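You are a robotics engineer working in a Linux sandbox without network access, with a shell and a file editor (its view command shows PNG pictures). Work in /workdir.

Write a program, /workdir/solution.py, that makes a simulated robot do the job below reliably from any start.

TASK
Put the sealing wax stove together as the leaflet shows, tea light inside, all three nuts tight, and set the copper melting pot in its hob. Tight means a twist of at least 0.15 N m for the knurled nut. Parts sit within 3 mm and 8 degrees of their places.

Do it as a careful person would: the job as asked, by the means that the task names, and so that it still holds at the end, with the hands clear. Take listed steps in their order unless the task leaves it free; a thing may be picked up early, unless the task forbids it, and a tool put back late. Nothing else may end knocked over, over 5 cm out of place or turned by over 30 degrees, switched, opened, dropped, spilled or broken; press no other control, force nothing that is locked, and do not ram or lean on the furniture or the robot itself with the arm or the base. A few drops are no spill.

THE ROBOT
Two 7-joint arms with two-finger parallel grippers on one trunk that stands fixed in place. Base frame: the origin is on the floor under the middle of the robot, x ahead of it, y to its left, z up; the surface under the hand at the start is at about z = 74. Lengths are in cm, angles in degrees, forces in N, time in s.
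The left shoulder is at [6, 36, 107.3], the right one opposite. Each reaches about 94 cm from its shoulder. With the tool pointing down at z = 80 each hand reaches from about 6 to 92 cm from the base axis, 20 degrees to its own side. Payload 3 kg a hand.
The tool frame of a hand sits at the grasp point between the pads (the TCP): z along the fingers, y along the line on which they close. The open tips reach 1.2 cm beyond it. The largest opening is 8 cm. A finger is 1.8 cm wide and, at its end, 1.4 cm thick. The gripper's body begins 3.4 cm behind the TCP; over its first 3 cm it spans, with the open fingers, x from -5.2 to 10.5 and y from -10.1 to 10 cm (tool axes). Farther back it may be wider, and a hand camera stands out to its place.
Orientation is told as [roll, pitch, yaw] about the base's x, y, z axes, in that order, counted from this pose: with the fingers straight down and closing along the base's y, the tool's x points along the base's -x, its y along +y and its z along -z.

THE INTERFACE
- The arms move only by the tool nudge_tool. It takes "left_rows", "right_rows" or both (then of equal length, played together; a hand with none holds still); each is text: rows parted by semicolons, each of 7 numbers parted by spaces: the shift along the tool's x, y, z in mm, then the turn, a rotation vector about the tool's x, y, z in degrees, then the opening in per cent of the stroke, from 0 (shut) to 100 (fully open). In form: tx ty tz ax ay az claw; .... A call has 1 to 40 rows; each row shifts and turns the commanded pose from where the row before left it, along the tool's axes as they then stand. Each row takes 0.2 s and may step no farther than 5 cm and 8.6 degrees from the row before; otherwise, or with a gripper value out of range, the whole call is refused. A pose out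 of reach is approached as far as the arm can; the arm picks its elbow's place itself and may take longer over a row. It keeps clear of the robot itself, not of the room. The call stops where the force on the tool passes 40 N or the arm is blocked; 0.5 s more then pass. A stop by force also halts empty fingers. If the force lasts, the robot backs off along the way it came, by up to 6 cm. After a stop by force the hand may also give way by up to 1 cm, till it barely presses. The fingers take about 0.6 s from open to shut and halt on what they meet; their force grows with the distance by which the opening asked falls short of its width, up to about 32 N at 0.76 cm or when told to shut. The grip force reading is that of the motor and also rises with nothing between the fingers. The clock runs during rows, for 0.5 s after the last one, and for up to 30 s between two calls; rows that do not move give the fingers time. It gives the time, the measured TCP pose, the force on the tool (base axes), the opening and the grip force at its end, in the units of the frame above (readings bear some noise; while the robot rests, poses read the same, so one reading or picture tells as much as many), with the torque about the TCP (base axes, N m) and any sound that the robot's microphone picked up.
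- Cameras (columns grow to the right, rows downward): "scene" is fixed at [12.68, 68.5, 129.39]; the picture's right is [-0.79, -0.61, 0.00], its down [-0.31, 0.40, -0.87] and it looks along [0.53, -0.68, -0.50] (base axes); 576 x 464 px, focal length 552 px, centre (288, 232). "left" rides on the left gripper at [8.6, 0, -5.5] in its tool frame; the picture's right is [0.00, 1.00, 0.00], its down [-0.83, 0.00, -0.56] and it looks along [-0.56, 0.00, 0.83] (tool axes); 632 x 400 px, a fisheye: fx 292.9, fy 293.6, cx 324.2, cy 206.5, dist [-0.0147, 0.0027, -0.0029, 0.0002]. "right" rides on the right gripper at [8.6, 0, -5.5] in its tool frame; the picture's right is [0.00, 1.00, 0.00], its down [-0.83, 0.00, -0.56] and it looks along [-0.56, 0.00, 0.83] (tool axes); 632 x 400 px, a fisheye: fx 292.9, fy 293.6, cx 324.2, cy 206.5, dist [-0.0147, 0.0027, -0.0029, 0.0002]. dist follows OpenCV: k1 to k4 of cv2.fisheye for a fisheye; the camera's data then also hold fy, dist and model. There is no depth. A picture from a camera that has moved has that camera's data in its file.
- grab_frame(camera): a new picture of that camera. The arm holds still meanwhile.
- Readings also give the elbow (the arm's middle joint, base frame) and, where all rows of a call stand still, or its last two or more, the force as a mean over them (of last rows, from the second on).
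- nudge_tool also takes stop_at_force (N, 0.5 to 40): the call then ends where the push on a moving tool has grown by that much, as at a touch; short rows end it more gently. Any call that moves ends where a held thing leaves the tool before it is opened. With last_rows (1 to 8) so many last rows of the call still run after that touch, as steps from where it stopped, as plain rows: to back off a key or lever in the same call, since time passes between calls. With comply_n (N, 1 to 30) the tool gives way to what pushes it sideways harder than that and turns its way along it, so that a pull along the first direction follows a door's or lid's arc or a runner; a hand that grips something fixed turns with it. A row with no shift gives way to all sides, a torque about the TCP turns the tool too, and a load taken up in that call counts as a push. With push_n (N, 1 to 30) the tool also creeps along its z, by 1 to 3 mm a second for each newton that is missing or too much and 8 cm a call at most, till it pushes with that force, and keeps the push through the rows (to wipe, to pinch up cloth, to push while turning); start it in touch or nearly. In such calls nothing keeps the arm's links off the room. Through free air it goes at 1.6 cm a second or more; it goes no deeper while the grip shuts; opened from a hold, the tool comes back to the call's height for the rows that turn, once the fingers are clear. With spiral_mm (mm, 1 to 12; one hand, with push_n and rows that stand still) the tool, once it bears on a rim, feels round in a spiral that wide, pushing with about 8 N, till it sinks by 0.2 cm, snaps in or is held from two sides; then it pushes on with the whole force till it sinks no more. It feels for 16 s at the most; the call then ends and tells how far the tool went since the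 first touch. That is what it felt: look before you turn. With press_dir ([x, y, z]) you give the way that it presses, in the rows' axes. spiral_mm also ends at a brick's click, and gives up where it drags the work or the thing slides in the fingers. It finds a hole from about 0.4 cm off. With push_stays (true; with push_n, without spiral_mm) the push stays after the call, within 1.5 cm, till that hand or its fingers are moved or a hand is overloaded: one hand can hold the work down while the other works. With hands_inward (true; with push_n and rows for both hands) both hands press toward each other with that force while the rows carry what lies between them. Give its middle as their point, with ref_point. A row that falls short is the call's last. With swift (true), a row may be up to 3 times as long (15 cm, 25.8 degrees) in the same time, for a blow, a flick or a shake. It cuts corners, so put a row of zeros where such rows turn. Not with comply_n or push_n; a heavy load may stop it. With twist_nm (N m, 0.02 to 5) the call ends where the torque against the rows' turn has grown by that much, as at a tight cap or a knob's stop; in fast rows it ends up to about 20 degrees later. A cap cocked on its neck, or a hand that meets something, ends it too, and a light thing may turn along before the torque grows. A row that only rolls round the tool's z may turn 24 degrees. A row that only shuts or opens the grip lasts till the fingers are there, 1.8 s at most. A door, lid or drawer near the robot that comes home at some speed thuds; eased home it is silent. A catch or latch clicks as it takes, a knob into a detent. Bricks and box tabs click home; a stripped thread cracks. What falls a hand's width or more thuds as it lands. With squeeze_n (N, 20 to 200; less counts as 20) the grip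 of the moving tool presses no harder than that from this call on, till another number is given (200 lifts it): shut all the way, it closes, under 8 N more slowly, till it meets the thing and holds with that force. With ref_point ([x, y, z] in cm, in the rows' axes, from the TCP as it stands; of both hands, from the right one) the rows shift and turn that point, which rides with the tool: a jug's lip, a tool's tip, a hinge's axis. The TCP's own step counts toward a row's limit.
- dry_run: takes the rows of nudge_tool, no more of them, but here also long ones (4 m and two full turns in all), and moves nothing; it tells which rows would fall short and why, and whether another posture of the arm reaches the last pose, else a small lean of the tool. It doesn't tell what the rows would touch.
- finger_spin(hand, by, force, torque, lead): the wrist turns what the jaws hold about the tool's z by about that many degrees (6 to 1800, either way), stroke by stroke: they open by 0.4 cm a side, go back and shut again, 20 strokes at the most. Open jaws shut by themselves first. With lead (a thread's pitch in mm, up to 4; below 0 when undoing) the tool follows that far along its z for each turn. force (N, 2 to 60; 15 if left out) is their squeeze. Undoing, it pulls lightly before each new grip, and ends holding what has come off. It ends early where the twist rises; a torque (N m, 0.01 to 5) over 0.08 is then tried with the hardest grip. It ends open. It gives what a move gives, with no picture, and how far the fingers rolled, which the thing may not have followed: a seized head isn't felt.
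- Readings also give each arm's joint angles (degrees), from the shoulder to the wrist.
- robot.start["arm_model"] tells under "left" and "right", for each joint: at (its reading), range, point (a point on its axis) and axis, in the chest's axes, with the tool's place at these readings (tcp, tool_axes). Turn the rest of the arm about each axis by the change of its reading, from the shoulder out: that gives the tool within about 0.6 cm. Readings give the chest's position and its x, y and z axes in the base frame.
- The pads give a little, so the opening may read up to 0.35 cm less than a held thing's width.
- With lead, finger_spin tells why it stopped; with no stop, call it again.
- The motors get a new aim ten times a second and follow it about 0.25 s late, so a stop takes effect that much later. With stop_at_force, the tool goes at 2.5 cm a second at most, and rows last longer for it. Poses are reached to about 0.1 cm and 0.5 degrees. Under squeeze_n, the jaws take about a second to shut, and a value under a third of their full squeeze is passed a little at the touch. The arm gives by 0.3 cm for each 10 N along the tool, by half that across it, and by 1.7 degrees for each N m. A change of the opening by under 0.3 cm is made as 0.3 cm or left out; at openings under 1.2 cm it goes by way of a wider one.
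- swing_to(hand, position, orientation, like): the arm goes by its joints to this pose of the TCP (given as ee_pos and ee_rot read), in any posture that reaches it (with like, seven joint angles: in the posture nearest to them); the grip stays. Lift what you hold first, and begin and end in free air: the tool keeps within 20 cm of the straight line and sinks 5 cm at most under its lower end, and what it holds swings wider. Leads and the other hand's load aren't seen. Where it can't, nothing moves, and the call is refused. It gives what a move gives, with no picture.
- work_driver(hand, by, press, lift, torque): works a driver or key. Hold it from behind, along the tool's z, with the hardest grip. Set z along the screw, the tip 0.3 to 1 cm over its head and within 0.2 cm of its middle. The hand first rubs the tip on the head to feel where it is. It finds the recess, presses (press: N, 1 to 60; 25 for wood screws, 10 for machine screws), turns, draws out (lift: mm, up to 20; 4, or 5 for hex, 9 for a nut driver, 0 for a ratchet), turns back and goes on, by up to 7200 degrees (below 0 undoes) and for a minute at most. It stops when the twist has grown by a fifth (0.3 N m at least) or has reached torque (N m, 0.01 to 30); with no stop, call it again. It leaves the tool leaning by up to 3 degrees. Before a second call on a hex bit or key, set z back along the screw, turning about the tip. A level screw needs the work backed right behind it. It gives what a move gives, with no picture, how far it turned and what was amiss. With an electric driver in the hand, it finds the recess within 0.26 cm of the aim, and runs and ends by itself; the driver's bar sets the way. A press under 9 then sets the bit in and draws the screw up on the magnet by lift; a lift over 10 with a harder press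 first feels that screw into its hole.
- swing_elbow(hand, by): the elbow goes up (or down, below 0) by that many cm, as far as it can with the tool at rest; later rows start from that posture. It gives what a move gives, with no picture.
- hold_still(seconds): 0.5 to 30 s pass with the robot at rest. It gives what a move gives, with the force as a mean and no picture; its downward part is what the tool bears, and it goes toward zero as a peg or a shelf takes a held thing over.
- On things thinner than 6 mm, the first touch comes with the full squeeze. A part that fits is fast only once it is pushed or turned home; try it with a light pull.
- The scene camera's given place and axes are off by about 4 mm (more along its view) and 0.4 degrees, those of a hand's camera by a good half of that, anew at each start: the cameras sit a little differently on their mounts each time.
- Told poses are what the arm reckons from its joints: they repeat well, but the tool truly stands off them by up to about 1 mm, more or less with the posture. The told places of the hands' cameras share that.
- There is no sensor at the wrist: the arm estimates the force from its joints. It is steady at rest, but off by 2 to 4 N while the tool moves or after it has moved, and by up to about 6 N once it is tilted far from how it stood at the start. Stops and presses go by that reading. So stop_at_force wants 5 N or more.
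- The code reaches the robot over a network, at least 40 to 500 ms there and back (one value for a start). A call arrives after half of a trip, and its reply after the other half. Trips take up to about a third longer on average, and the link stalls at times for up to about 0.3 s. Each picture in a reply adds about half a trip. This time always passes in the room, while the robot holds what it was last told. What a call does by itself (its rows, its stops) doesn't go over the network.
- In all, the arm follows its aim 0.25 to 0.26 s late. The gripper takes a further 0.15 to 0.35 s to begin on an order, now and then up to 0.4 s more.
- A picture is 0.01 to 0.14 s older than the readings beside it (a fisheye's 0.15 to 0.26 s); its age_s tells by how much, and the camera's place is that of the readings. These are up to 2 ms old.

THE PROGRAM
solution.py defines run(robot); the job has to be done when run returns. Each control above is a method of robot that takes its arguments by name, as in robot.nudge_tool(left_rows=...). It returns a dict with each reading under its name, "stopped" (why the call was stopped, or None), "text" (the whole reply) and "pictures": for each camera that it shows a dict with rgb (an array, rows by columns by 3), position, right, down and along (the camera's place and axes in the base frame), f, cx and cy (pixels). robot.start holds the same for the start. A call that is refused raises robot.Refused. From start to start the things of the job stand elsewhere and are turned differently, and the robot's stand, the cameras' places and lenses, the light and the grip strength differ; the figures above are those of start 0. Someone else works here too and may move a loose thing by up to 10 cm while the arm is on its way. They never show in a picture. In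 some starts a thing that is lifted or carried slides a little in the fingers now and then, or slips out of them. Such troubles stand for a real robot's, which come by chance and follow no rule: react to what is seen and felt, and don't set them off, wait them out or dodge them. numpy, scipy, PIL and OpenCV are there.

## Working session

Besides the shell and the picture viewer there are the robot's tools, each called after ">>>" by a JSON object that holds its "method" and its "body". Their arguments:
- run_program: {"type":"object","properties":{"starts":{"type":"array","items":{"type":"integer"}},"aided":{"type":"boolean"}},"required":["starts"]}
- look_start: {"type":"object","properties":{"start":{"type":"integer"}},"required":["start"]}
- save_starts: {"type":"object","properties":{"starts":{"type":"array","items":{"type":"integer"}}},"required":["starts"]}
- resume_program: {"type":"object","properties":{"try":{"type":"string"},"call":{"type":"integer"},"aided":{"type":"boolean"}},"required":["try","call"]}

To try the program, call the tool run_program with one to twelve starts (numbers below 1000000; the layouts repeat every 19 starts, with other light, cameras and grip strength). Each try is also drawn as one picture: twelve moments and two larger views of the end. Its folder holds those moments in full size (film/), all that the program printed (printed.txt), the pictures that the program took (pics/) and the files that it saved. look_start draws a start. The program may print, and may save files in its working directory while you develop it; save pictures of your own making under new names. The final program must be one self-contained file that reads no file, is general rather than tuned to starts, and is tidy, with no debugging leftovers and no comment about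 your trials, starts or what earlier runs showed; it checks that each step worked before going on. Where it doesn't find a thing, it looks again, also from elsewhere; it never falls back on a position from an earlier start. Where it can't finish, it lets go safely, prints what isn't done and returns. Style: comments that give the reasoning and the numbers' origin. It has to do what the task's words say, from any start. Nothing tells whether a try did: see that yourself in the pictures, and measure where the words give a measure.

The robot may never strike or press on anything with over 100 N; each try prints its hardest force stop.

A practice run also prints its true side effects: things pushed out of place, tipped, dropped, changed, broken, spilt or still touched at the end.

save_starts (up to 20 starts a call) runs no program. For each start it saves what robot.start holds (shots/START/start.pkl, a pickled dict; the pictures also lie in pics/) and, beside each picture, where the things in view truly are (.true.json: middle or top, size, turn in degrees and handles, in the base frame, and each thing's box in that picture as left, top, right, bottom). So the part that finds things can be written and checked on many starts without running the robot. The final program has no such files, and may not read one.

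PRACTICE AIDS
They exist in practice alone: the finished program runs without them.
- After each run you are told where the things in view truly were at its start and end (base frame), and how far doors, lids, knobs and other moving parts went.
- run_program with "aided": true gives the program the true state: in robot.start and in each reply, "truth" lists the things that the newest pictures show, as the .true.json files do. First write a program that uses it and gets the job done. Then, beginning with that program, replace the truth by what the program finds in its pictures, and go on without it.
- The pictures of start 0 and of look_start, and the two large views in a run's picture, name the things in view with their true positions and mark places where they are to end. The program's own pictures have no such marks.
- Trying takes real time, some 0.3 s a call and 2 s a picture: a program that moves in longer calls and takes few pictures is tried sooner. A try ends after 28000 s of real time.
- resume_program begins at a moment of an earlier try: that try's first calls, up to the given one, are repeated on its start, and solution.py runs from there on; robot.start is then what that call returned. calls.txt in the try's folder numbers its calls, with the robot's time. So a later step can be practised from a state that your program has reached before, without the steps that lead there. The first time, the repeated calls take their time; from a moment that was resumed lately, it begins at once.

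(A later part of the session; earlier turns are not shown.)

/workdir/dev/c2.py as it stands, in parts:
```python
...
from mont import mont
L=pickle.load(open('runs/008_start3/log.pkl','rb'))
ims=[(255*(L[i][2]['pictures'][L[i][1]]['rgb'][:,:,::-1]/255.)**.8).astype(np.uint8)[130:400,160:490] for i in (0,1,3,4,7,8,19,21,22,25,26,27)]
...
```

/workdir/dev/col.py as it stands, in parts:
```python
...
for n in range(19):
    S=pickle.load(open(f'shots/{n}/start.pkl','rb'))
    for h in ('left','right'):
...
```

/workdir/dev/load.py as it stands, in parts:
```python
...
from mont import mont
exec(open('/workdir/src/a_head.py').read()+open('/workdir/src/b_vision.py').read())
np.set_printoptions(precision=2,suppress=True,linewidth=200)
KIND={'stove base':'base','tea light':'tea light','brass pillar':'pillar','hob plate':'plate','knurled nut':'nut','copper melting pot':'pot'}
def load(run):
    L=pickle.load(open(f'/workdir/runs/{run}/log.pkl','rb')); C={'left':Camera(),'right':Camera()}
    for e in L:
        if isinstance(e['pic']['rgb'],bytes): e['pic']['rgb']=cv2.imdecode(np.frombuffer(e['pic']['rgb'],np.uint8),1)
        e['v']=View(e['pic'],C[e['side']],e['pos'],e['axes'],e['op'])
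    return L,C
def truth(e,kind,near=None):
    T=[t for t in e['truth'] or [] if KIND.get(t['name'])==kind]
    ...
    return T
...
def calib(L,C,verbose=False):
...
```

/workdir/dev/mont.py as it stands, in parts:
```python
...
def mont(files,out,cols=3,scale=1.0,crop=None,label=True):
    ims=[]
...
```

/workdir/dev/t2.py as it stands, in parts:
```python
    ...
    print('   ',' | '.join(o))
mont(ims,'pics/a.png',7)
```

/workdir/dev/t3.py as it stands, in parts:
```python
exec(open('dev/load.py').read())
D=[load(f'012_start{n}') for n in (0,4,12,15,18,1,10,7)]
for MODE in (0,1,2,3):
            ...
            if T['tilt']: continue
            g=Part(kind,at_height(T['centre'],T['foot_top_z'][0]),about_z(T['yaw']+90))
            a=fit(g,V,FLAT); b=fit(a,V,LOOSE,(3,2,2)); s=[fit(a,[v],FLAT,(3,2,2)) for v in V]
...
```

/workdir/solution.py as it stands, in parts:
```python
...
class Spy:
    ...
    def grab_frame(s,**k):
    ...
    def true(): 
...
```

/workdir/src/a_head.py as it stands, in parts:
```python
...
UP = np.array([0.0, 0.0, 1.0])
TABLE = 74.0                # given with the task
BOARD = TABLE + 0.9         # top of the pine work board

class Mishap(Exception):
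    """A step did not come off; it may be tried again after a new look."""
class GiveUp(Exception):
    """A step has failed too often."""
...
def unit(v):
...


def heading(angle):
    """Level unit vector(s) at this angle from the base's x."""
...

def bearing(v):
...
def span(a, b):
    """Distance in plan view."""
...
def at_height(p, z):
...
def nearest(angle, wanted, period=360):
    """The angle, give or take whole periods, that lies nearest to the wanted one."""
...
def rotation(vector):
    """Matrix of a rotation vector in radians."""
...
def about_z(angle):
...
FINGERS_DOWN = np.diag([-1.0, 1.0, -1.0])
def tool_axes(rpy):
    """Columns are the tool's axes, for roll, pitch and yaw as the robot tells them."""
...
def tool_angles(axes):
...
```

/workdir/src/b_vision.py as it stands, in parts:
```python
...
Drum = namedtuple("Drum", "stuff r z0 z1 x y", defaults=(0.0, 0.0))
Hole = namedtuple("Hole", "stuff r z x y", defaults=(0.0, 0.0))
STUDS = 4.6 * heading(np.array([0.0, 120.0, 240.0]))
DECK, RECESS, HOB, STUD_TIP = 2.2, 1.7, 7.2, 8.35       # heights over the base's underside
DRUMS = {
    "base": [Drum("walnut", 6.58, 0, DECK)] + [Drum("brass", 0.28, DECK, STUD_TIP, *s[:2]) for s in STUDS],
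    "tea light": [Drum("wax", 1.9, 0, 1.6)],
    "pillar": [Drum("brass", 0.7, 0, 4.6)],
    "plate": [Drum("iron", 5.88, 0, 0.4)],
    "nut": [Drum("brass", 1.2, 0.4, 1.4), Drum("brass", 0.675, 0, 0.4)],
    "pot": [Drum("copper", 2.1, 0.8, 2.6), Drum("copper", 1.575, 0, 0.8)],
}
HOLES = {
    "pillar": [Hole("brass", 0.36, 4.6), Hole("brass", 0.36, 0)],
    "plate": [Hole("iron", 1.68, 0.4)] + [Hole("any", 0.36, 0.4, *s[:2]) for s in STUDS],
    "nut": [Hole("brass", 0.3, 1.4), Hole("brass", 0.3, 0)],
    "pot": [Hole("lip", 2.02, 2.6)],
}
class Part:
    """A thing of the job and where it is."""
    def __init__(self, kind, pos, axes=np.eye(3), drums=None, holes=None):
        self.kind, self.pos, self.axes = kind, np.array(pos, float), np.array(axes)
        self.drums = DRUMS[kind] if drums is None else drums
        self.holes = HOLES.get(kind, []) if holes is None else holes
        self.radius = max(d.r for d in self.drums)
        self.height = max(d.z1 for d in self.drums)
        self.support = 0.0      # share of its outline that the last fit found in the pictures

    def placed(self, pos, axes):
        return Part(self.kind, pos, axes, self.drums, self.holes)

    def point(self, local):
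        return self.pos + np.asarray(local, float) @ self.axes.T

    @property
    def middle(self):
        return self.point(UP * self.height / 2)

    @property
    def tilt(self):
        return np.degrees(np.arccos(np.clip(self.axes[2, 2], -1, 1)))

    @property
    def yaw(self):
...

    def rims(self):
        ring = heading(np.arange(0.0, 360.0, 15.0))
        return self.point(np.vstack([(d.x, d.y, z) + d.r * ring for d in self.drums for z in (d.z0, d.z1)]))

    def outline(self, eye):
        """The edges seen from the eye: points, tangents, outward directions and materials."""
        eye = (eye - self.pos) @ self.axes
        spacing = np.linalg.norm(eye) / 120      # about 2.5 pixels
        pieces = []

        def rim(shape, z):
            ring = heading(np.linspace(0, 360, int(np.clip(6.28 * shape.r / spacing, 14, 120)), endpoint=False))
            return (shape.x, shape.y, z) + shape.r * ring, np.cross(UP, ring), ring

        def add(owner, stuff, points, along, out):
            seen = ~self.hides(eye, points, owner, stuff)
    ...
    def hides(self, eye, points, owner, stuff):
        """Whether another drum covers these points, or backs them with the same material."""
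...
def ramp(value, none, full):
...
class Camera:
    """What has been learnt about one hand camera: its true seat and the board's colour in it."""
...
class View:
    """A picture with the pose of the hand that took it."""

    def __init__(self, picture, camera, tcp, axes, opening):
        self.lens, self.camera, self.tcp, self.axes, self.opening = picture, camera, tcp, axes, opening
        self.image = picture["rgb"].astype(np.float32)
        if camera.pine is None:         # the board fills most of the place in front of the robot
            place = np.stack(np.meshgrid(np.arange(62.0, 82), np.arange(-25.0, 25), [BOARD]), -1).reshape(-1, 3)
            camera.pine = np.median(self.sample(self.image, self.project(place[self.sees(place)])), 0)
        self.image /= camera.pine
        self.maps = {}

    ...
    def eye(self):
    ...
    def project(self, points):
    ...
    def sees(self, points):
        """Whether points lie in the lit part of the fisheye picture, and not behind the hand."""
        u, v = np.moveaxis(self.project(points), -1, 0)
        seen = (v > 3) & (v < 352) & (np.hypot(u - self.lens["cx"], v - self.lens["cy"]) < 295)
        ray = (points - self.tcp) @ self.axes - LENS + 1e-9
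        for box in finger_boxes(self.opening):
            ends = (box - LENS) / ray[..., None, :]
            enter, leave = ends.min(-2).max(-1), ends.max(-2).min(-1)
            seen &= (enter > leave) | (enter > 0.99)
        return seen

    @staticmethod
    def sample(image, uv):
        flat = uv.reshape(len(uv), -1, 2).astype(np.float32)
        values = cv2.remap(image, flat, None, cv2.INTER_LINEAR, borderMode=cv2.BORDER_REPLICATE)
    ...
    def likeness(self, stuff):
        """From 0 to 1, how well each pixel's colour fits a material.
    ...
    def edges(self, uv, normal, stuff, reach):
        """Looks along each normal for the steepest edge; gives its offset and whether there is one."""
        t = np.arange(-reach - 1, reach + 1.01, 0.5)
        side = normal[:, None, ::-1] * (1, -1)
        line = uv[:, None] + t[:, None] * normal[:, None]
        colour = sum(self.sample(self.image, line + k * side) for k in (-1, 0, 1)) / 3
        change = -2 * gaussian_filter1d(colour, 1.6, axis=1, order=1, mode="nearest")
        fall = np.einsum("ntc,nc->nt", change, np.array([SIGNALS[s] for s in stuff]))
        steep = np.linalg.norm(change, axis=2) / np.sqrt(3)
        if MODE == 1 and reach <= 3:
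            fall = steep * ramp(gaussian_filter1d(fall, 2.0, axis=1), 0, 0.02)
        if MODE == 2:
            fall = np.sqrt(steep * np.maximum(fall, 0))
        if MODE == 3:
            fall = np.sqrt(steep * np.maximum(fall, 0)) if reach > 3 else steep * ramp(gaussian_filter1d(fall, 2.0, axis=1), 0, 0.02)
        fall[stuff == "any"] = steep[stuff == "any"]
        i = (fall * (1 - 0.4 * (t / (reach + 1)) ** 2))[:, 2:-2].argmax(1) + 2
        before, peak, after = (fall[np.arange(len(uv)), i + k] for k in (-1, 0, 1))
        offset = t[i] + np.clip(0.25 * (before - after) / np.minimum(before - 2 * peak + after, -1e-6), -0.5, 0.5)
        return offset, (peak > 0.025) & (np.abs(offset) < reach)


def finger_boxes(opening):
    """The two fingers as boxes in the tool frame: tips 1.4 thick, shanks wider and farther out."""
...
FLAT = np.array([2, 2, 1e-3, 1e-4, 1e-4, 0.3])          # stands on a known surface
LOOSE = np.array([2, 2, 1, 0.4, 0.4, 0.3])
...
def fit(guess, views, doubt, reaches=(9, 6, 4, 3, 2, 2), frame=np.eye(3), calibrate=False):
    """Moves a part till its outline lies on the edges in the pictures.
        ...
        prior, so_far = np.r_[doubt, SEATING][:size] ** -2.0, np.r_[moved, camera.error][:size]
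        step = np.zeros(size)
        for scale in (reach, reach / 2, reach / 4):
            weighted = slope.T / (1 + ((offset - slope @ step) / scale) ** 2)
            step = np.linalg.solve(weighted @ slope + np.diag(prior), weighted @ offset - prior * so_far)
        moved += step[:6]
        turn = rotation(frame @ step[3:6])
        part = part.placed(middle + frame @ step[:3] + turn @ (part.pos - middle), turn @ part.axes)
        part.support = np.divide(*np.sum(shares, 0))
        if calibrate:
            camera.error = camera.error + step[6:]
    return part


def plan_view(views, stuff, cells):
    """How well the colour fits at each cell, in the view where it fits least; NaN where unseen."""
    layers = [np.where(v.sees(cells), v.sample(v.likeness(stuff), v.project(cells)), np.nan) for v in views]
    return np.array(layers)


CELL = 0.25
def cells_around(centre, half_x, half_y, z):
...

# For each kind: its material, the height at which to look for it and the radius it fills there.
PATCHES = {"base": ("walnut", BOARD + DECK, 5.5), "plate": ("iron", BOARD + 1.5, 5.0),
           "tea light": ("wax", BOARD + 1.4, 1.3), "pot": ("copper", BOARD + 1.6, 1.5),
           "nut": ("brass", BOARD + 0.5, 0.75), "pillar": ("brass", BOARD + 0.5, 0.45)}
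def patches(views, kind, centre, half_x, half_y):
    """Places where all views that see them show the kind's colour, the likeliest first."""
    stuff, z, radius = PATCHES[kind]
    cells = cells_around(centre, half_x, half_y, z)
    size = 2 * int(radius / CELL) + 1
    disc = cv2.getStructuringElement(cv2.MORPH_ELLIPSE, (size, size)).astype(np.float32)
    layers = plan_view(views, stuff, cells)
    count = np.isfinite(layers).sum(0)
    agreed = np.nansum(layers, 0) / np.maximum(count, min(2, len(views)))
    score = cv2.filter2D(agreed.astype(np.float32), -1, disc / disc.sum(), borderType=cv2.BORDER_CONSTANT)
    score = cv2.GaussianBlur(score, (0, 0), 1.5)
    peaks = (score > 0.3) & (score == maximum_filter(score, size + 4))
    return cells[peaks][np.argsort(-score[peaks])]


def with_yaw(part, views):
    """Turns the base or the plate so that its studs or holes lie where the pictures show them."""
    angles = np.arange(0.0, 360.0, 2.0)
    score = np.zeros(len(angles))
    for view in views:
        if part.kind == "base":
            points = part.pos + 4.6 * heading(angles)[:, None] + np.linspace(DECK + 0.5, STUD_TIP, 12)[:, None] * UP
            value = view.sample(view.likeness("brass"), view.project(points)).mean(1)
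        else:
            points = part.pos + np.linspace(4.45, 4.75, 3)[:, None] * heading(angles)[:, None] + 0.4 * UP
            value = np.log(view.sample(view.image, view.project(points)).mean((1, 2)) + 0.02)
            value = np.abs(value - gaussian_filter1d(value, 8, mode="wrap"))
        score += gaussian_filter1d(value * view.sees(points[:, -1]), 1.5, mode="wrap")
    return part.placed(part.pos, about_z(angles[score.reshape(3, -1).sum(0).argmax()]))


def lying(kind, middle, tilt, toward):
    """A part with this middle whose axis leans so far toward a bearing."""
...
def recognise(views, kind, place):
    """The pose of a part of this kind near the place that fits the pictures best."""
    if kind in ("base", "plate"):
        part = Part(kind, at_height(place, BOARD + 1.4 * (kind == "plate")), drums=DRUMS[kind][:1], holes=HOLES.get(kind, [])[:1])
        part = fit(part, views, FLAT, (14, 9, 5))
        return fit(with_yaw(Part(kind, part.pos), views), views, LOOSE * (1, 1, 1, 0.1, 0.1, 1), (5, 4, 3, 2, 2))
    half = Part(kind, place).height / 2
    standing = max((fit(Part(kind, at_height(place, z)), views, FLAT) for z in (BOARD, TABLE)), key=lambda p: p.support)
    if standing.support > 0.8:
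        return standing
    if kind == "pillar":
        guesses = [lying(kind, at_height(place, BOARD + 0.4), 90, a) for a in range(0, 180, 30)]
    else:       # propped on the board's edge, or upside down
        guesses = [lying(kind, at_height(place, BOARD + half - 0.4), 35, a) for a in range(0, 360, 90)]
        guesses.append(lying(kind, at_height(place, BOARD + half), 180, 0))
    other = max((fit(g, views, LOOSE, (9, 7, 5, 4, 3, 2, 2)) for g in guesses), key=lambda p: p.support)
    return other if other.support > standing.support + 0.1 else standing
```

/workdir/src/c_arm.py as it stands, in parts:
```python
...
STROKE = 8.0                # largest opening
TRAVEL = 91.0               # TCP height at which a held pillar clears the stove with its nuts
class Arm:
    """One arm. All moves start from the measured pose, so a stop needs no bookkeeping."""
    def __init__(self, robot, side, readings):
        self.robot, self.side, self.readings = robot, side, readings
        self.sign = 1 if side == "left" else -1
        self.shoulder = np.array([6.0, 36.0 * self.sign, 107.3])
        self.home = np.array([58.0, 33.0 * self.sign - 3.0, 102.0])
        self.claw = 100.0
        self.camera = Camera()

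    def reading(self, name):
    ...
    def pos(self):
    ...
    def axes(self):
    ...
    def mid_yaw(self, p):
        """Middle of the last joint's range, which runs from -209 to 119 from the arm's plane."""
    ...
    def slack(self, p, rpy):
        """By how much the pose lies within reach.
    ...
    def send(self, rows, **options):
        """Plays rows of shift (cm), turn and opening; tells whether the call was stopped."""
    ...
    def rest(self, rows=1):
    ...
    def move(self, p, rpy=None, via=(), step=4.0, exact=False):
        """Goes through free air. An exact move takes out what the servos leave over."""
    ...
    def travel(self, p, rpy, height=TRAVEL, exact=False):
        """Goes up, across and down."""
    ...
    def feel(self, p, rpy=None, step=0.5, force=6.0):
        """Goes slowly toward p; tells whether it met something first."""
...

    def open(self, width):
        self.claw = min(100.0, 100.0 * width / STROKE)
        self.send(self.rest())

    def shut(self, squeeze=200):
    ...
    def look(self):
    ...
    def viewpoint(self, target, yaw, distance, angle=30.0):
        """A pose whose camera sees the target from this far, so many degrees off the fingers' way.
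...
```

```bash
cd /workdir && cat > dev/t4.py <<'E'
exec(open('dev/load.py').read())
MODE=2
D=[load(f'012_start{n}') for n in (0,4,12,15,18,1,10,7)]
R={}
for n,(L,C) in zip((0,4,12,15,18,1,10,7),D):
    S,B=calib(L,C); o={'left':[],'right':[]}
    for t in sorted({e['tag'] for e in L}-{'survey','calib'}):
        E=[e for e in L if e['tag']==t]; V=[e['v'] for e in E]; w=t.split(); kind=KIND.get(' '.join(w[:-2]))
        if not kind or len(V)<2: continue
        c=np.array([float(w[-2]),float(w[-1]),76]); T=truth(E[0],kind,c)[0]
        if T['tilt']: continue
        g=Part(kind,at_height(T['centre'],T['foot_top_z'][0]),about_z(T['yaw']+90))
        a=fit(g,V,FLAT); s=[fit(a,[v],FLAT,(3,2,2)) for v in V]
        o[E[0]['side']].append('%s %.2f,%.2f'%(kind[:3],*((s[0].pos-s[1].pos)@about_z(bearing(-V[0].axes[:,0])+40))[:2]))
        for v,p in zip(V,s):
            P,A,O,M=p.outline(v.eye); k=v.sees(P); P,A,O,M=P[k],A[k],O[k],M[k]
            uv=v.project(P); tn=unit(v.project(P+1e-3*A)-uv)[:,::-1]*(1,-1); sg=np.sign(((v.project(P+1e-3*O)-uv)*tn).sum(1))[:,None]
            off,f=v.edges(uv,tn*sg,M,3); l=(P-p.pos); e=unit((v.eye-p.pos)*[1,1,0]); cs=unit(l*[1,1,0])@e
            for i in np.where(f)[0]:
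                key=(kind,'side' if abs(A[i,2])>.5 else 'r%.1f z%.1f %s'%(np.hypot(*l[i,:2]) if M[i]!='any' else .36,l[i,2],'near' if cs[i]>.7 else 'far' if cs[i]<-.7 else 'flank'))
                R.setdefault(key,[]).append(off[i]*np.linalg.norm(P[i]-v.eye)/293)
    print(n,o)
for k in sorted(R): print(k,len(R[k]),'%.3f sd %.3f'%(np.median(R[k]),np.std(R[k])))
E
python dev/t4.py
```

```text
0 {'left': ['pil -0.01,-0.03', 'pil -0.00,-0.04', 'pil -0.03,-0.04', 'pla -0.00,-0.01'], 'right': ['pot -0.01,-0.04', 'nut -0.01,-0.03', 'nut 0.03,-0.03', 'nut 0.01,0.00']}
4 {'left': ['pil -0.05,-0.06', 'pil -0.03,-0.08', 'pil -0.06,-0.06', 'pla 0.04,-0.02'], 'right': ['pot -0.00,-0.02', 'nut 0.03,-0.05', 'nut -0.03,-0.02', 'tea 0.04,-0.11']}
12 {'left': ['pil -0.11,-0.13', 'pil -0.07,-0.15', 'pil -0.07,-0.13', 'pla -0.11,-0.09', 'nut -0.07,-0.09'], 'right': ['pot -0.08,-0.00', 'tea -0.02,-0.02']}
15 {'left': ['pil 0.01,-0.03', 'pil 0.03,-0.05', 'pil -0.04,-0.02', 'pla -0.03,-0.03'], 'right': ['pot -0.06,-0.06', 'nut 0.00,-0.01', 'nut -0.04,-0.01', 'nut -0.02,0.01']}
18 {'left': ['pil 0.09,-0.11', 'pil 0.14,-0.12', 'pil 0.11,-0.09', 'pla 0.10,-0.08'], 'right': ['pot -0.04,0.01', 'nut 0.05,-0.00', 'nut 0.01,-0.01', 'tea -0.01,-0.04']}
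1 {'left': ['pil -0.21,0.00', 'pil -0.10,0.03', 'pil -0.10,0.04', 'pla -0.16,0.06', 'nut -0.13,0.03'], 'right': ['pot -0.06,-0.14', 'nut 0.00,-0.13', 'nut -0.02,-0.14', 'tea 0.09,-0.12']}
10 {'left': ['pil -0.03,-0.06', 'pil -0.01,-0.06', 'pil -0.04,-0.03', 'pla 0.00,-0.06'], 'right': ['pot 0.02,-0.07', 'nut 0.01,-0.07', 'nut 0.04,-0.09', 'nut 0.02,-0.07', 'tea -0.02,-0.08']}
7 {'left': ['pil -0.02,0.04', 'pil -0.01,-0.03', 'pil -0.01,-0.01', 'pla -0.04,-0.01'], 'right': ['pot -0.05,-0.07', 'nut 0.02,-0.03', 'nut -0.02,-0.01', 'nut 0.02,-0.06', 'tea 0.01,-0.04']}
('nut', 'r0.3 z1.4 far') 146 0.005 sd 0.012
('nut', 'r0.3 z1.4 flank') 268 0.016 sd 0.015
('nut', 'r0.3 z1.4 near') 146 0.029 sd 0.011
('nut', 'r1.2 z0.4 flank') 363 -0.015 sd 0.051
('nut', 'r1.2 z0.4 near') 461 -0.029 sd 0.030
('nut', 'r1.2 z1.4 far') 459 -0.035 sd 0.012
('nut', 'r1.2 z1.4 flank') 526 -0.024 sd 0.019
('nut', 'side') 160 0.013 sd 0.031
('pillar', 'r0.4 z4.6 far') 175 0.029 sd 0.013
('pillar', 'r0.4 z4.6 flank') 322 0.042 sd 0.014
('pillar', 'r0.4 z4.6 near') 175 0.046 sd 0.015
('pillar', 'r0.7 z-0.0 flank') 186 -0.028 sd 0.025
('pillar', 'r0.7 z-0.0 near') 255 -0.007 sd 0.016
('pillar', 'r0.7 z0.0 flank') 94 -0.026 sd 0.046
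('pillar', 'r0.7 z0.0 near') 57 0.009 sd 0.023
('pillar', 'r0.7 z4.6 far') 310 -0.011 sd 0.015
('pillar', 'r0.7 z4.6 flank') 335 -0.016 sd 0.012
('pillar', 'side') 1152 -0.038 sd 0.023
('plate', 'r0.4 z0.4 far') 106 0.006 sd 0.057
('plate', 'r0.4 z0.4 flank') 320 -0.003 sd 0.050
('plate', 'r0.4 z0.4 near') 195 0.005 sd 0.040
('plate', 'r1.7 z0.4 flank') 134 0.000 sd 0.035
('plate', 'r1.7 z0.4 near') 248 0.001 sd 0.018
('plate', 'r5.9 z0.4 far') 484 0.005 sd 0.010
('plate', 'r5.9 z0.4 flank') 914 0.017 sd 0.018
('pot', 'r2.0 z2.6 flank') 212 0.001 sd 0.039
('pot', 'r2.0 z2.6 near') 310 0.023 sd 0.027
('pot', 'r2.1 z0.8 flank') 209 -0.022 sd 0.048
('pot', 'r2.1 z0.8 near') 313 -0.015 sd 0.029
('pot', 'r2.1 z2.6 far') 323 -0.047 sd 0.022
('pot', 'r2.1 z2.6 flank') 409 -0.040 sd 0.026
('pot', 'side') 140 -0.060 sd 0.052
('tea light', 'r1.9 z1.6 far') 220 -0.096 sd 0.037
('tea light', 'r1.9 z1.6 flank') 429 -0.037 sd 0.031
('tea light', 'r1.9 z1.6 near') 222 -0.030 sd 0.012
```

```bash
cd /workdir && python - <<'E'
s=open('src/b_vision.py').read()
s=s.replace('6.58, 0, DECK','6.6, 0, DECK').replace('"wax", 1.9, 0, 1.6','"wax", 1.85, 0, 1.53').replace('"brass", 0.7, 0, 4.6','"brass", 0.68, 0, 4.6').replace('5.88, 0, 0.4','5.9, 0, 0.4')
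s=s.replace('Drum("brass", 1.2, 0.4, 1.4)','Drum("brass", 1.18, 0.4, 1.4)').replace('"copper", 2.1, 0.8','"copper", 2.06, 0.8')
s=s.replace('Hole("brass", 0.36, 4.6), Hole("brass", 0.36, 0)','Hole("brass", 0.32, 4.6), Hole("brass", 0.32, 0)').replace('Hole("brass", 0.3, 1.4), Hole("brass", 0.3, 0)','Hole("brass", 0.28, 1.4), Hole("brass", 0.28, 0)').replace('"lip", 2.02','"lip", 2.0')
old=s[s.index('        if MODE == 1'):s.index('        i = (fall *')]
s=s.replace(old,'''        fall = np.where((stuff == "any")[:, None], steep, np.sqrt(steep * np.maximum(fall, 0)))
''')
open('src/b_vision.py','w').write(s)
s=open('dev/t4.py').read()
s=s.replace("    print(n,o)","""    print(n,{k:np.mean([[float(x) for x in t.split()[1].split(',')] for t in v],0) for k,v in o.items()})
    for e in L:
        if e['tag']!='calib': continue
        v=e['v']; p=B[e['side']=='right']
        P,A,O,M=p.outline(v.eye); k=v.sees(P); P,A,O,M=P[k],A[k],O[k],M[k]
        uv=v.project(P); tn=unit(v.project(P+1e-3*A)-uv)[:,::-1]*(1,-1); sg=np.sign(((v.project(P+1e-3*O)-uv)*tn).sum(1))[:,None]
        off,f=v.edges(uv,tn*sg,M,3); l=(P-p.pos)@p.axes; ee=unit((v.eye-p.pos)*[1,1,0]); cs=unit((P-p.pos)*[1,1,0])@ee
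        for i in np.where(f)[0]:
            key=('base',('side '+('out' if O[i]@(P[i]-p.pos)>2 else 'in' if O[i]@(P[i]-p.pos)<-2 else 'tan')) if abs(A[i,2])>.5 else M[i]+' z%.1f'%l[i,2]+(' far' if cs[i]<-.7 and M[i]=='walnut' else ''))
            R.setdefault(key,[]).append(off[i]*np.linalg.norm(P[i]-v.eye)/293)
""")
open('dev/t4.py','w').write(s)
E
python dev/t4.py
```

```text
0 {'left': array([-0.01, -0.05]), 'right': array([ 0.01, -0.02])}
4 {'left': array([-0.02, -0.08]), 'right': array([ 0.01, -0.06])}
12 {'left': array([-0.07, -0.12]), 'right': array([-0.04, -0.04])}
15 {'left': array([-0.01, -0.06]), 'right': array([-0.02, -0.02])}
18 {'left': array([ 0.13, -0.11]), 'right': array([ 0.01, -0.03])}
1 {'left': array([-0.12,  0.03]), 'right': array([-0.01, -0.14])}
10 {'left': array([-0.02, -0.07]), 'right': array([ 0.01, -0.08])}
7 {'left': array([-0.02, -0.03]), 'right': array([-0.  , -0.05])}
('base', 'brass z2.2') 1107 -0.037 sd 0.025
('base', 'brass z8.3') 720 -0.064 sd 0.045
('base', 'brass z8.4') 449 -0.058 sd 0.046
('base', 'side in') 1507 -0.013 sd 0.032
('base', 'side out') 1673 -0.018 sd 0.034
('base', 'side tan') 1557 -0.023 sd 0.034
('base', 'walnut z2.2') 2875 0.008 sd 0.028
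('base', 'walnut z2.2 far') 1543 -0.001 sd 0.021
('nut', 'r0.3 z1.4 far') 146 -0.014 sd 0.013
('nut', 'r0.3 z1.4 flank') 268 -0.005 sd 0.015
('nut', 'r0.3 z1.4 near') 146 0.012 sd 0.010
('nut', 'r1.2 z0.4 flank') 363 0.005 sd 0.052
('nut', 'r1.2 z0.4 near') 452 -0.006 sd 0.026
('nut', 'r1.2 z1.4 far') 456 -0.014 sd 0.012
('nut', 'r1.2 z1.4 flank') 507 -0.001 sd 0.019
('nut', 'side') 160 0.035 sd 0.031
('pillar', 'r0.3 z4.6 far') 175 -0.002 sd 0.010
('pillar', 'r0.3 z4.6 flank') 322 0.001 sd 0.013
('pillar', 'r0.3 z4.6 near') 175 0.005 sd 0.013
('pillar', 'r0.7 z-0.0 flank') 84 -0.022 sd 0.029
('pillar', 'r0.7 z-0.0 near') 52 -0.006 sd 0.021
('pillar', 'r0.7 z0.0 flank') 184 0.003 sd 0.036
('pillar', 'r0.7 z0.0 near') 250 0.029 sd 0.018
('pillar', 'r0.7 z4.6 far') 300 0.003 sd 0.014
('pillar', 'r0.7 z4.6 flank') 326 0.004 sd 0.010
('pillar', 'side') 1148 -0.016 sd 0.023
('plate', 'r0.4 z0.4 far') 109 0.002 sd 0.055
('plate', 'r0.4 z0.4 flank') 320 -0.002 sd 0.058
('plate', 'r0.4 z0.4 near') 195 0.003 sd 0.041
('plate', 'r1.7 z0.4 flank') 134 -0.003 sd 0.035
('plate', 'r1.7 z0.4 near') 246 0.001 sd 0.021
('plate', 'r5.9 z0.4 far') 484 0.003 sd 0.010
('plate', 'r5.9 z0.4 flank') 915 0.014 sd 0.018
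('pot', 'r2.0 z2.6 flank') 208 -0.016 sd 0.040
('pot', 'r2.0 z2.6 near') 308 0.016 sd 0.033
('pot', 'r2.1 z0.8 flank') 205 0.015 sd 0.050
('pot', 'r2.1 z0.8 near') 306 0.011 sd 0.022
('pot', 'r2.1 z2.6 far') 316 0.003 sd 0.014
('pot', 'r2.1 z2.6 flank') 400 0.006 sd 0.023
('pot', 'side') 140 -0.024 sd 0.051
('tea light', 'r1.8 z1.5 far') 46 0.006 sd 0.052
('tea light', 'r1.8 z1.5 flank') 207 0.015 sd 0.026
('tea light', 'r1.8 z1.5 near') 169 -0.012 sd 0.010
('tea light', 'r1.9 z1.5 far') 168 -0.011 sd 0.010
('tea light', 'r1.9 z1.5 flank') 208 0.013 sd 0.024
('tea light', 'r1.9 z1.5 near') 48 0.000 sd 0.010
```

```bash
cd /workdir && python - <<'E'
s=open('src/b_vision.py').read()
s=s.replace("part.support = np.divide(*np.sum(shares, 0))","part.support = np.sum(shares, 0)[0] / (np.sum(shares, 0)[1] + 5)")
s=s.replace('''    """How well the colour fits at each cell, in the view where it fits least; NaN where unseen."""
    layers = [np.where(v.sees(cells), v.sample(v.likeness(stuff), v.project(cells)), np.nan) for v in views]
    return np.array(layers)
''','''    """How well the material's colour fits at each cell, as a mean of the views that see it."""
    seen = np.array([view.sees(cells) for view in views])
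    values = np.array([view.sample(view.likeness(stuff), view.project(cells)) for view in views])
    return ((seen * values).sum(0) / np.maximum(seen.sum(0), min(2, len(views)))).astype(np.float32)
''')
old=s[s.index('    size = 2 * int(radius / CELL) + 1'):s.index('    score = cv2.GaussianBlur(score')]
s=s.replace(old,'''    kernel = disc(radius).astype(np.float32)
    score = cv2.filter2D(plan_view(views, stuff, cells), -1, kernel / kernel.sum(), borderType=cv2.BORDER_CONSTANT)
''').replace("maximum_filter(score, size + 4)","maximum_filter(score, len(kernel) + 4)")
s=s.replace('''# For each kind: its material''','''def disc(radius):
    return cv2.getStructuringElement(cv2.MORPH_ELLIPSE, (2 * int(radius / CELL) + 1,) * 2)


class Board:
    """The work board, 29 by 74, in coordinates across (away from the robot) and along (leftward)."""

    def __init__(self, views):
        cells = cells_around((72, -3), 24, 58, BOARD)
        pine = cv2.morphologyEx((plan_view(views, "pine", cells) > 0.45).astype(np.uint8), cv2.MORPH_OPEN, disc(0.75))
        count, labels, stats, _ = cv2.connectedComponentsWithStats(pine)
        if count < 2 or stats[1:, cv2.CC_STAT_AREA].max() * CELL ** 2 < 1000:
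            raise Mishap("the work board is not to be seen")
        top = cells[labels == 1 + stats[1:, cv2.CC_STAT_AREA].argmax()][:, :2].astype(np.float32)
        centre, _, angle = cv2.minAreaRect(top)
        self.centre, self.axes = at_height(centre, 0), about_z(nearest(angle, 0, 90))

    def local(self, points):
        return np.moveaxis((points - self.centre) @ self.axes, -1, 0)[:2]

    def point(self, across, along):
        return self.centre + np.stack(np.broadcast_arrays(across, along, BOARD), -1) @ self.axes.T

    def inset(self, points):
        """How far inside the board's edges the points lie."""
        across, along = self.local(points)
        return np.minimum(14.5 - np.abs(across), 37.0 - np.abs(along))

    def near(self, points):
        """Whether the points are on the board or on the bare table around it."""
        across, along = self.local(points)
        return (across > -22) & (across < 16.5) & (np.abs(along) < 47)

    def floor(self, points):
        """The height that the hand must stay over. The leaflet slopes up just behind the board."""
        across, along = self.local(points)
        height = np.where(self.inset(points) > -0.3, BOARD, TABLE)
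        height = np.maximum(height, TABLE + 1.4 * (across - 15.5))
        return np.where(np.abs(along) > 52, TABLE + 15, height)      # the wall, and other work


# For each kind: its material''')
open('src/b_vision.py','w').write(s)
E
cat > dev/t5.py <<'E'
exec(open('dev/load.py').read())
ims=[]
for n in (0,4,12,15,18,1,10,7):
    L,C=load(f'012_start{n}'); S=[e['v'] for e in L if e['tag']=='survey']; b0=Board(S); S,B=calib(L,C); b=Board(S)
    T=[t for t in L[0]['truth'] if 'work board' in t['name']][0]
    print(n,(b0.centre-T['centre'])[:2],(b.centre-T['centre'])[:2],'%.1f'%(bearing(b.axes[:,0])-T['yaw']-90),'plate',b.local(np.array(truth(L[0],'plate')[0]['centre'])),end=' ')
    for kind in ('tea light','pot','nut','pillar'):
        P=patches(S,kind,np.array([70,-3.]),24,54); P=P[b.near(P)]; out=[]
        for p in P[:10]:
            q=recognise(S,kind,p); T=truth(L[0],kind,q.middle)
            out.append(('%d+'%(100*q.support)+('t%d/%d'%(q.tilt,T[0]['tilt']) if q.tilt or T[0]['tilt'] else '')) if T and span(np.array(T[0]['centre']),q.middle)<2 else '%d'%(100*q.support))
        print('|',kind[:3],' '.join(out),end=' ')
    print()
    if n in(7,18):
        u,v=np.meshgrid(np.arange(-22,22,.1),np.arange(5,45,.1),indexing='ij'); g=b.point(u,v); V=S[0]
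        im=V.sample(V.lens['rgb'],V.project(g))[:,:,::-1].copy()
        for k in range(-20,21,5): im[(k+22)*10,::3]=255
        for k in range(5,45,5): im[::3,(k-5)*10]=255
        ims.append(im)
L=pickle.load(open('runs/008_start3/log.pkl','rb')); b.centre=np.array([69.4,-12.6,0]); b.axes=np.eye(3)
t,c,r,l=L[24]; cam=Camera(); cam.pine=np.ones(3); V=View(r['pictures'][c],cam,np.array(l[c+'_ee_pos']),tool_axes(l[c+'_ee_rot']),8); g=b.point(u,v)+[0,0,1.0]
im=V.sample(V.lens['rgb'],V.project(g))[:,:,::-1].copy()
for k in range(-20,21,5): im[(k+22)*10,::3]=255
for k in range(5,45,5): im[::3,(k-5)*10]=255
mont(ims+[im],'pics/a.png',3)
E
python dev/t5.py
```

```text
0 [-0.4  -0.17] [-0.27 -0.  ] 0.3 plate [-5.72 18.04] | tea 92+t24/26 40 8 29 50 39 66 28 56 53 | pot 78+t0/0 | nut 78+t0/0 76+t0/0 70+t0/0 36 43 48 28 37 | pil 35 28 37 72+t0/0 63+t0/0 75+t0/0 28 31 35 38 
4 [-0.12 -0.38] [-0.25  0.  ] 0.0 plate [-5.75 18.  ] | tea 94+t0/0 54 31 40 19 36 70 41 29 46 | pot 92+t0/0 | nut 94+t0/0 80+t0/0 94+t53/49 50 44 47 13 29 18 | pil 20 41 36 77+t0/0 85+t0/0 89+t0/0 16 15 24 21 
12 [-0.17 -0.5 ] [-0.17 -0.25] 0.0 plate [-5.83 18.25] | tea 95+t0/0 76 48 47 75 36 77 28 47 57 | pot 88+t0/0 | nut 79+t0/0 95+t51/49 87+t51/49 37 52 45 49 41 17 28 | pil 38 36 33 87+t0/0 81+t0/0 80+t0/0 39 40 18 32 
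15 [-0.26 -0.49] [-0.19 -0.06] 0.4 plate [-5.77 18.  ] | tea 14 95+t26/28 32 34 46 34 20 85 31 21 | pot 93+t0/0 | nut 91+t0/0 84+t0/0 86+t0/0 40 46 34 29 26 31 33 | pil 34 40 37 85+t0/0 92+t0/0 92+t0/0 31 33 24 57+t0/0 
18 [ 0.04 -0.24] [-0.21  0.01] 0.4 plate [-5.76 18.03] | tea 82+t1/0 51 31 14 43 33 33 62 53 25 | pot 83+t0/0 | nut 69+t0/0 81+t13/0 84+t28/34 46 44 34 | pil 36 23 44 66+t0/0 75+t0/0 37 69+t0/0 31 42 20 
1 [-0.16 -0.38] [ 0.11 -0.28] 0.3 plate [-6.1  18.22] | tea 83+t0/0 9 68 60 29 51 69 53 68 72 | pot 77+t0/0 | nut 90+t4/0 83+t0/0 77+t0/0 50 49 52 58 16 18 24 | pil 35 29 35 74+t0/0 68+t0/0 75+t0/0 49 18 18 36 
10 [-0.08 -0.22] [-0.11  0.02] 0.3 plate [-5.89 17.93] | tea 91+t0/0 17 82 20 58 28 32 44 54 24 | pot 87+t0/0 | nut 84+t0/0 72+t0/0 89+t0/0 39 41 49 14 | pil 30 44 25 81+t0/0 77+t0/0 81+t0/0 41 20 15 16 
7 [ 0.   -0.12] [-0.38  0.  ] 0.0 plate [-5.62 18.  ] | tea 96+t0/0 76 77 48 77 68 70 43 38 45 | pot 93+t0/0 | nut 95+t0/0 80+t0/0 87+t0/0 48 53 51 29 | pil 30 42 41 74+t0/0 83+t0/0 82+t0/0 17 18 40 17 
```

View /workdir/pics/a.png

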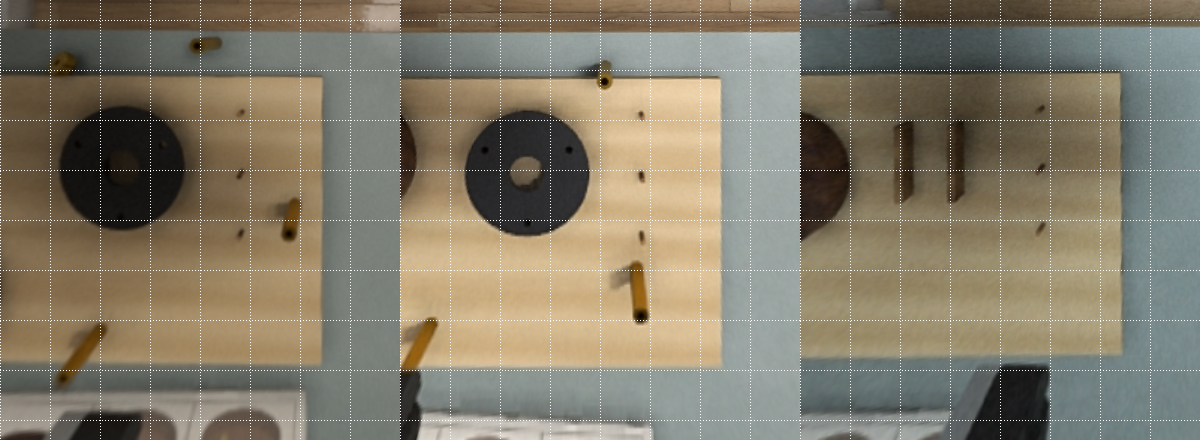

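```bash
cd /workdir && python - <<'E'
s=open('src/b_vision.py').read()
s=s.replace('''    def __init__(self, picture, camera, tcp, axes, opening):
        self.lens, self.camera, self.tcp, self.axes, self.opening = picture, camera, tcp, axes, opening
''','''    def __init__(self, picture, camera, tcp, axes, opening):
        self.lens, self.camera, self.tcp, self.axes, self.opening = picture, camera, tcp, axes, opening
        self.cover = []                 # parts known to be in the way
''')
s=s.replace('''            seen &= (enter > leave) | (enter > 0.99)
        return seen
''','''            seen &= (enter > leave) | (enter > 0.99)
        for part in self.cover:
            hidden = part.hides(part.local(self.eye), part.local(points).reshape(-1, 3), None, None)
            seen &= ~hidden.reshape(seen.shape)
        return seen
''')
s=s.replace('''    @property
    def middle(self):''','''    def local(self, points):
        return (points - self.pos) @ self.axes

    def within(self, origin, axes):
        """The same part, told in another frame."""
        return self.placed((self.pos - origin) @ axes, axes.T @ self.axes)

    def carried(self, origin, axes):
        """The inverse of within."""
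        return self.placed(origin + axes @ self.pos, axes @ self.axes)

    @property
    def middle(self):''')
s=s.replace("eye = (eye - self.pos) @ self.axes\n","eye = self.local(eye)\n")
old=s[s.index('    def rims(self):'):s.index('    def outline(self')]
s=s.replace(old,'''    def columns(self):
        """Upright columns (x, y, top, radius) that enclose the part."""
        lean = np.sin(np.radians(self.tilt))
        return [(*(self.point((d.x, d.y, z)) + UP * d.r * lean), d.r)
                for d in self.drums for z in np.linspace(d.z1, d.z0, 1 if self.tilt < 10 else 4)]

''')
s=s.replace("(across > -22)","(across > -20)")
s=s.replace('''        return offset, (peak > 0.025) & (np.abs(offset) < reach)''','''        return offset, (peak > np.where(stuff == "wax", 0.045, 0.025)) & (np.abs(offset) < reach)''')
s=s.replace('''"tea light": ("wax", BOARD + 1.4, 1.3),''','''"hob": ("iron", BOARD + HOB, 5.0), "tea light": ("wax", BOARD + 1.4, 1.3),
          ''')
s=s.replace('''    if kind in ("base", "plate"):
        part = Part(kind, at_height(place, BOARD + 1.4 * (kind == "plate")), drums=DRUMS[kind][:1], holes=HOLES.get(kind, [])[:1])
        part = fit(part, views, FLAT, (14, 9, 5))
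        return fit(with_yaw(Part(kind, part.pos), views), views, LOOSE * (1, 1, 1, 0.1, 0.1, 1), (5, 4, 3, 2, 2))
''','''    if kind in ("base", "plate"):
        found = []
        for z in (BOARD, BOARD + 1.4)[:1 + (kind == "plate")]:      # the plate's two bars are 1.4 high
            rim = fit(Part(kind, at_height(place, z), drums=DRUMS[kind][:1], holes=[]), views, FLAT, (14, 9, 5))
            found.append(fit(with_yaw(Part(kind, rim.pos), views), views, LOOSE, (5, 4, 3, 2, 2)))
        return max(found, key=lambda p: p.support)
''')
s=s.replace('''        if part.kind == "base":
            points''','''        if part.kind != "plate":
            points''')
open('src/b_vision.py','w').write(s)
E
cat > src/d_plan.py <<'E'

# ---------------------------------------------------------------- keeping the hand clear

# The hand behind its fingers, as boxes in the tool frame: the span given with the task, cut
# down to what the other hand's camera shows of it.
HAND = [np.array(box) for box in (
    ((-2.1, -10.1, -5.0), (2.1, 10.1, -3.4)),       # the body's lower edge
    ((-3.2, -10.4, -11.0), (3.2, 10.4, -5.0)),      # the body
    ((-5.2, -2.0, -8.0), (-3.2, 2.0, -4.7)),        # a block on its far side
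    ((3.2, -1.0, -9.0), (6.5, 1.0, -5.7)),          # the camera's stalk
    ((6.5, -2.2, -8.0), (10.7, 2.2, -3.8)),         # the camera
    ((-5.5, -5.5, -25.0), (5.5, 5.5, -11.0)))]      # the wrist


def skin(boxes, spacing):
    """Points spread over the boxes' faces."""
    points = []
    for low, high in boxes:
        lines = [np.linspace(a, b, int((b - a) / spacing) + 2) for a, b in zip(low, high)]
        grid = np.stack(np.meshgrid(*lines), -1).reshape(-1, 3)
        points.append(grid[((grid == low) | (grid == high)).any(1)])
    return np.vstack(points)


HAND_SKIN = np.vstack([skin(HAND[:-1], 1.0), skin(HAND[-1:], 2.5)])


def hand_points(tcp, rpy, opening):
    return tcp + np.vstack([skin(finger_boxes(opening), 0.6), HAND_SKIN]) @ tool_axes(rpy).T


def gap_to(points, columns):
    """The least distance of the points from the columns. What clears them may come straight down."""
    columns = np.array(columns)
    points = points[points[:, 2] < columns[:, 2].max() + 2, None]
    if not len(points):
        return 2.0
    return min(2.0, np.maximum(span(points, columns) - columns[:, 3], points[..., 2] - columns[:, 2]).min())


def righted(held):
    """Tool axes, near yaw 0, in which a held part stands upright."""
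    return Rotation.align_vectors([UP], [FINGERS_DOWN @ held.axes[:, 2]])[0].as_matrix() @ FINGERS_DOWN


def tool_for(held, pos, yaw):
    """The tool's pose that stands a held part on pos."""
    axes = about_z(yaw) @ righted(held)
    return pos - axes @ held.pos, tool_angles(axes)


# How each kind is taken: the point between the pads (in the part's frame) and how far beyond
# the TCP it lies, the opening before and the reading after the grip, the squeeze, and the
# pitches with which it can go straight on to the stove.
Grip = namedtuple("Grip", "point depth opening width squeeze pitches")
GRIPS = {
    # By the top of a stud, jaws along the radius, so that the pads' length bears its weight.
    "base": Grip((4.6, 0, 6.9), 0.6, 2.8, 0.56, 200, ()),
    # High and gently, for the thin cup. The lean takes the hand's body past the two far studs.
    "tea light": Grip((0, 0, 1.25), 0.85, 5.8, 3.68, 20, (-6,)),
    "pillar": Grip((0, 0, 4.0), 0.6, 3.6, 1.3, 200, (0, -8, -16)),
    # One finger in the middle hole, the other on the rim between two stud holes.
    "plate": Grip(3.66 * heading(60.0) + 0.2 * UP, 0.7, 5.85, 4.35, 200, (0,)),
    "nut": Grip((0, 0, 0.9), 0.75, 4.4, 2.38, 200, (0, -8, -16)),
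    # High, so that the fingertips end over the plate and beside the nuts.
    "pot": Grip((0, 0, 2.1), 0.75, 6.2, 4.1, 200, (0, -8)),
}
ANY_PITCH = (0, -8, 8, -16, 16, -24, 24, 32, 40, 48)    # beyond -24 the camera would touch down

Grasp = namedtuple("Grasp", "tcp rpy opening cost")


def grasp_poses(part, pitches):
    """The gripped point with each orientation in which the jaws would close squarely on it."""
    grip = GRIPS[part.kind]
    if part.kind in ("base", "plate"):
        for third in (0, 120, 240):
            point = part.point(about_z(third) @ grip.point)
            for turn in (90, -90) + (70, 110, -70, -110) * (part.kind == "base"):
                for pitch in pitches:
                    yield point, np.array([0, pitch, bearing(point - part.pos) + turn])
        return
    level = part.tilt < 8
    for yaw in np.arange(0, 360, 15) if level else bearing(part.axes[:, 2]) + np.array([0, 180]):
        for pitch in pitches:
            yield part.point(grip.point), np.array([0, pitch, yaw])


def hand_gaps(points, tcp, yaws):
    """For each yaw, how far the points keep from an upright hand with its TCP here."""
    local = np.einsum("ni,kij->knj", points - tcp, np.array([tool_axes((0, 0, yaw)) for yaw in yaws]))
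    boxes = HAND + finger_boxes(GRIPS["nut"].opening)
    return np.min([np.maximum(low - local, local - high).max(-1).min(-1) for low, high in boxes], 0)

E
cat > src/e_job.py <<'E'

# ---------------------------------------------------------------- the job

# Over the base's underside: where a part's underside meets its stud or hole, and where it rests.
# A nut rests 0.6 over the plate, which is six turns of its M6 thread.
ENTRY = {"tea light": DECK, "pillar": STUD_TIP, "plate": STUD_TIP, "nut": STUD_TIP, "pot": HOB}
REST = {"tea light": RECESS, "pillar": DECK, "plate": HOB - 0.4, "nut": HOB + 0.6, "pot": HOB - 0.8}
COUNT = {"tea light": 1, "pillar": 3, "plate": 1, "nut": 3, "pot": 1}
TIGHT = 0.2                 # N m; a third over what the task asks
LEVEL = np.zeros(3)


class Job:
    def __init__(self, robot):
        self.robot, self.readings = robot, dict(robot.start)
        self.arms = [Arm(robot, side, self.readings) for side in ("left", "right")]
        self.board = self.base = self.site = None
        self.loose = []         # the parts that lie about
        self.mounted = {}       # (kind, stud) -> the part's place in the base's frame
        self.held = None        # the part in the hand, in the tool frame
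        self.holder = None

    # ------------------------------------------------------------ what is where

    def stove(self):
        """The base with all that is fixed on it, as one part."""
        drums, holes = list(DRUMS["base"]), []
        for (kind, _), (x, y, z) in self.mounted.items():
            if kind != "tea light":         # it has play in its recess
                drums += [d._replace(x=x, y=y, z0=d.z0 + z, z1=d.z1 + z) for d in DRUMS[kind]]
                holes += [h._replace(z=h.z + z) for h in HOLES["plate"][:1] if kind == "plate"]
        return Part("base", self.base.pos, self.base.axes, drums, holes)

    def seat(self, kind, stud):
        """The part as it would rest on the stove."""
        local = UP * REST[kind] + (STUDS[stud] if COUNT[kind] == 3 else 0)
        return Part(kind, self.base.point(local), self.base.axes)

    def obstacles(self, but=None):
        rack = [(*self.board.point(u, v)[:2], BOARD + 1.4, 0.8) for u in np.arange(-9.5, -2, 1.0) for v in (15.4, 20.4)]
        pegs = [(*self.board.point(u, 29.0)[:2], BOARD + 1.4, 0.5) for u in (-11.0, -5.0, 1.0)]
        parts = [p for p in self.loose if p is not but] + [self.stove()] * (but is not self.base)
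        return rack + pegs + [column for part in parts for column in part.columns()]

    def use(self, arm):
        """Takes the other arm out of the way."""
        for other in self.arms:
            if other is not arm and np.linalg.norm(other.pos - other.home) > 1:
                other.travel(other.home, LEVEL)
        return arm

    def best_arm(self, place):
        return self.use(min(self.arms, key=lambda arm: span(place, arm.shoulder)))

    def views_of(self, arm, target, ways):
        """Pictures of the target, from each (yaw, distance, angle) that the arm can reach."""
        views = []
        for yaw, distance, angle in ways:
            pose = arm.viewpoint(target, yaw, distance, angle)
            if pose is not None:
                arm.travel(*pose, height=TRAVEL if self.held else 88.0)
                views.append(arm.look())
                views[-1].cover = [self.held.carried(arm.pos, arm.axes)] if self.held else []
        if len(views) < 2:
            raise Mishap("no good view of the part is within reach")
        return views

    def overview(self):
        """Four pictures that show every place on the board at least twice."""
        left, right = self.arms
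        views = []
        for arm, y in ((left, 30.0), (right, -14.0), (right, -38.0), (left, 8.0)):
            arm.open(STROKE) if arm.claw < 100 else None
            arm.travel(np.array([58.0, y, 102.0]), LEVEL)
            views.append(arm.look())
        return views

    def survey(self):
        """Finds the board, the stove and every loose part anew."""
        views = self.overview()
        self.board = Board(views)
        self.find_stove(views)
        if not all(arm.camera.error.any() for arm in self.arms):
            self.calibrate()
            self.board = Board(views)
        for view in views:
            view.cover = [self.stove()]
        self.loose = []
        for kinds in (("plate",), ("tea light",), ("pot",), ("nut", "pillar")):
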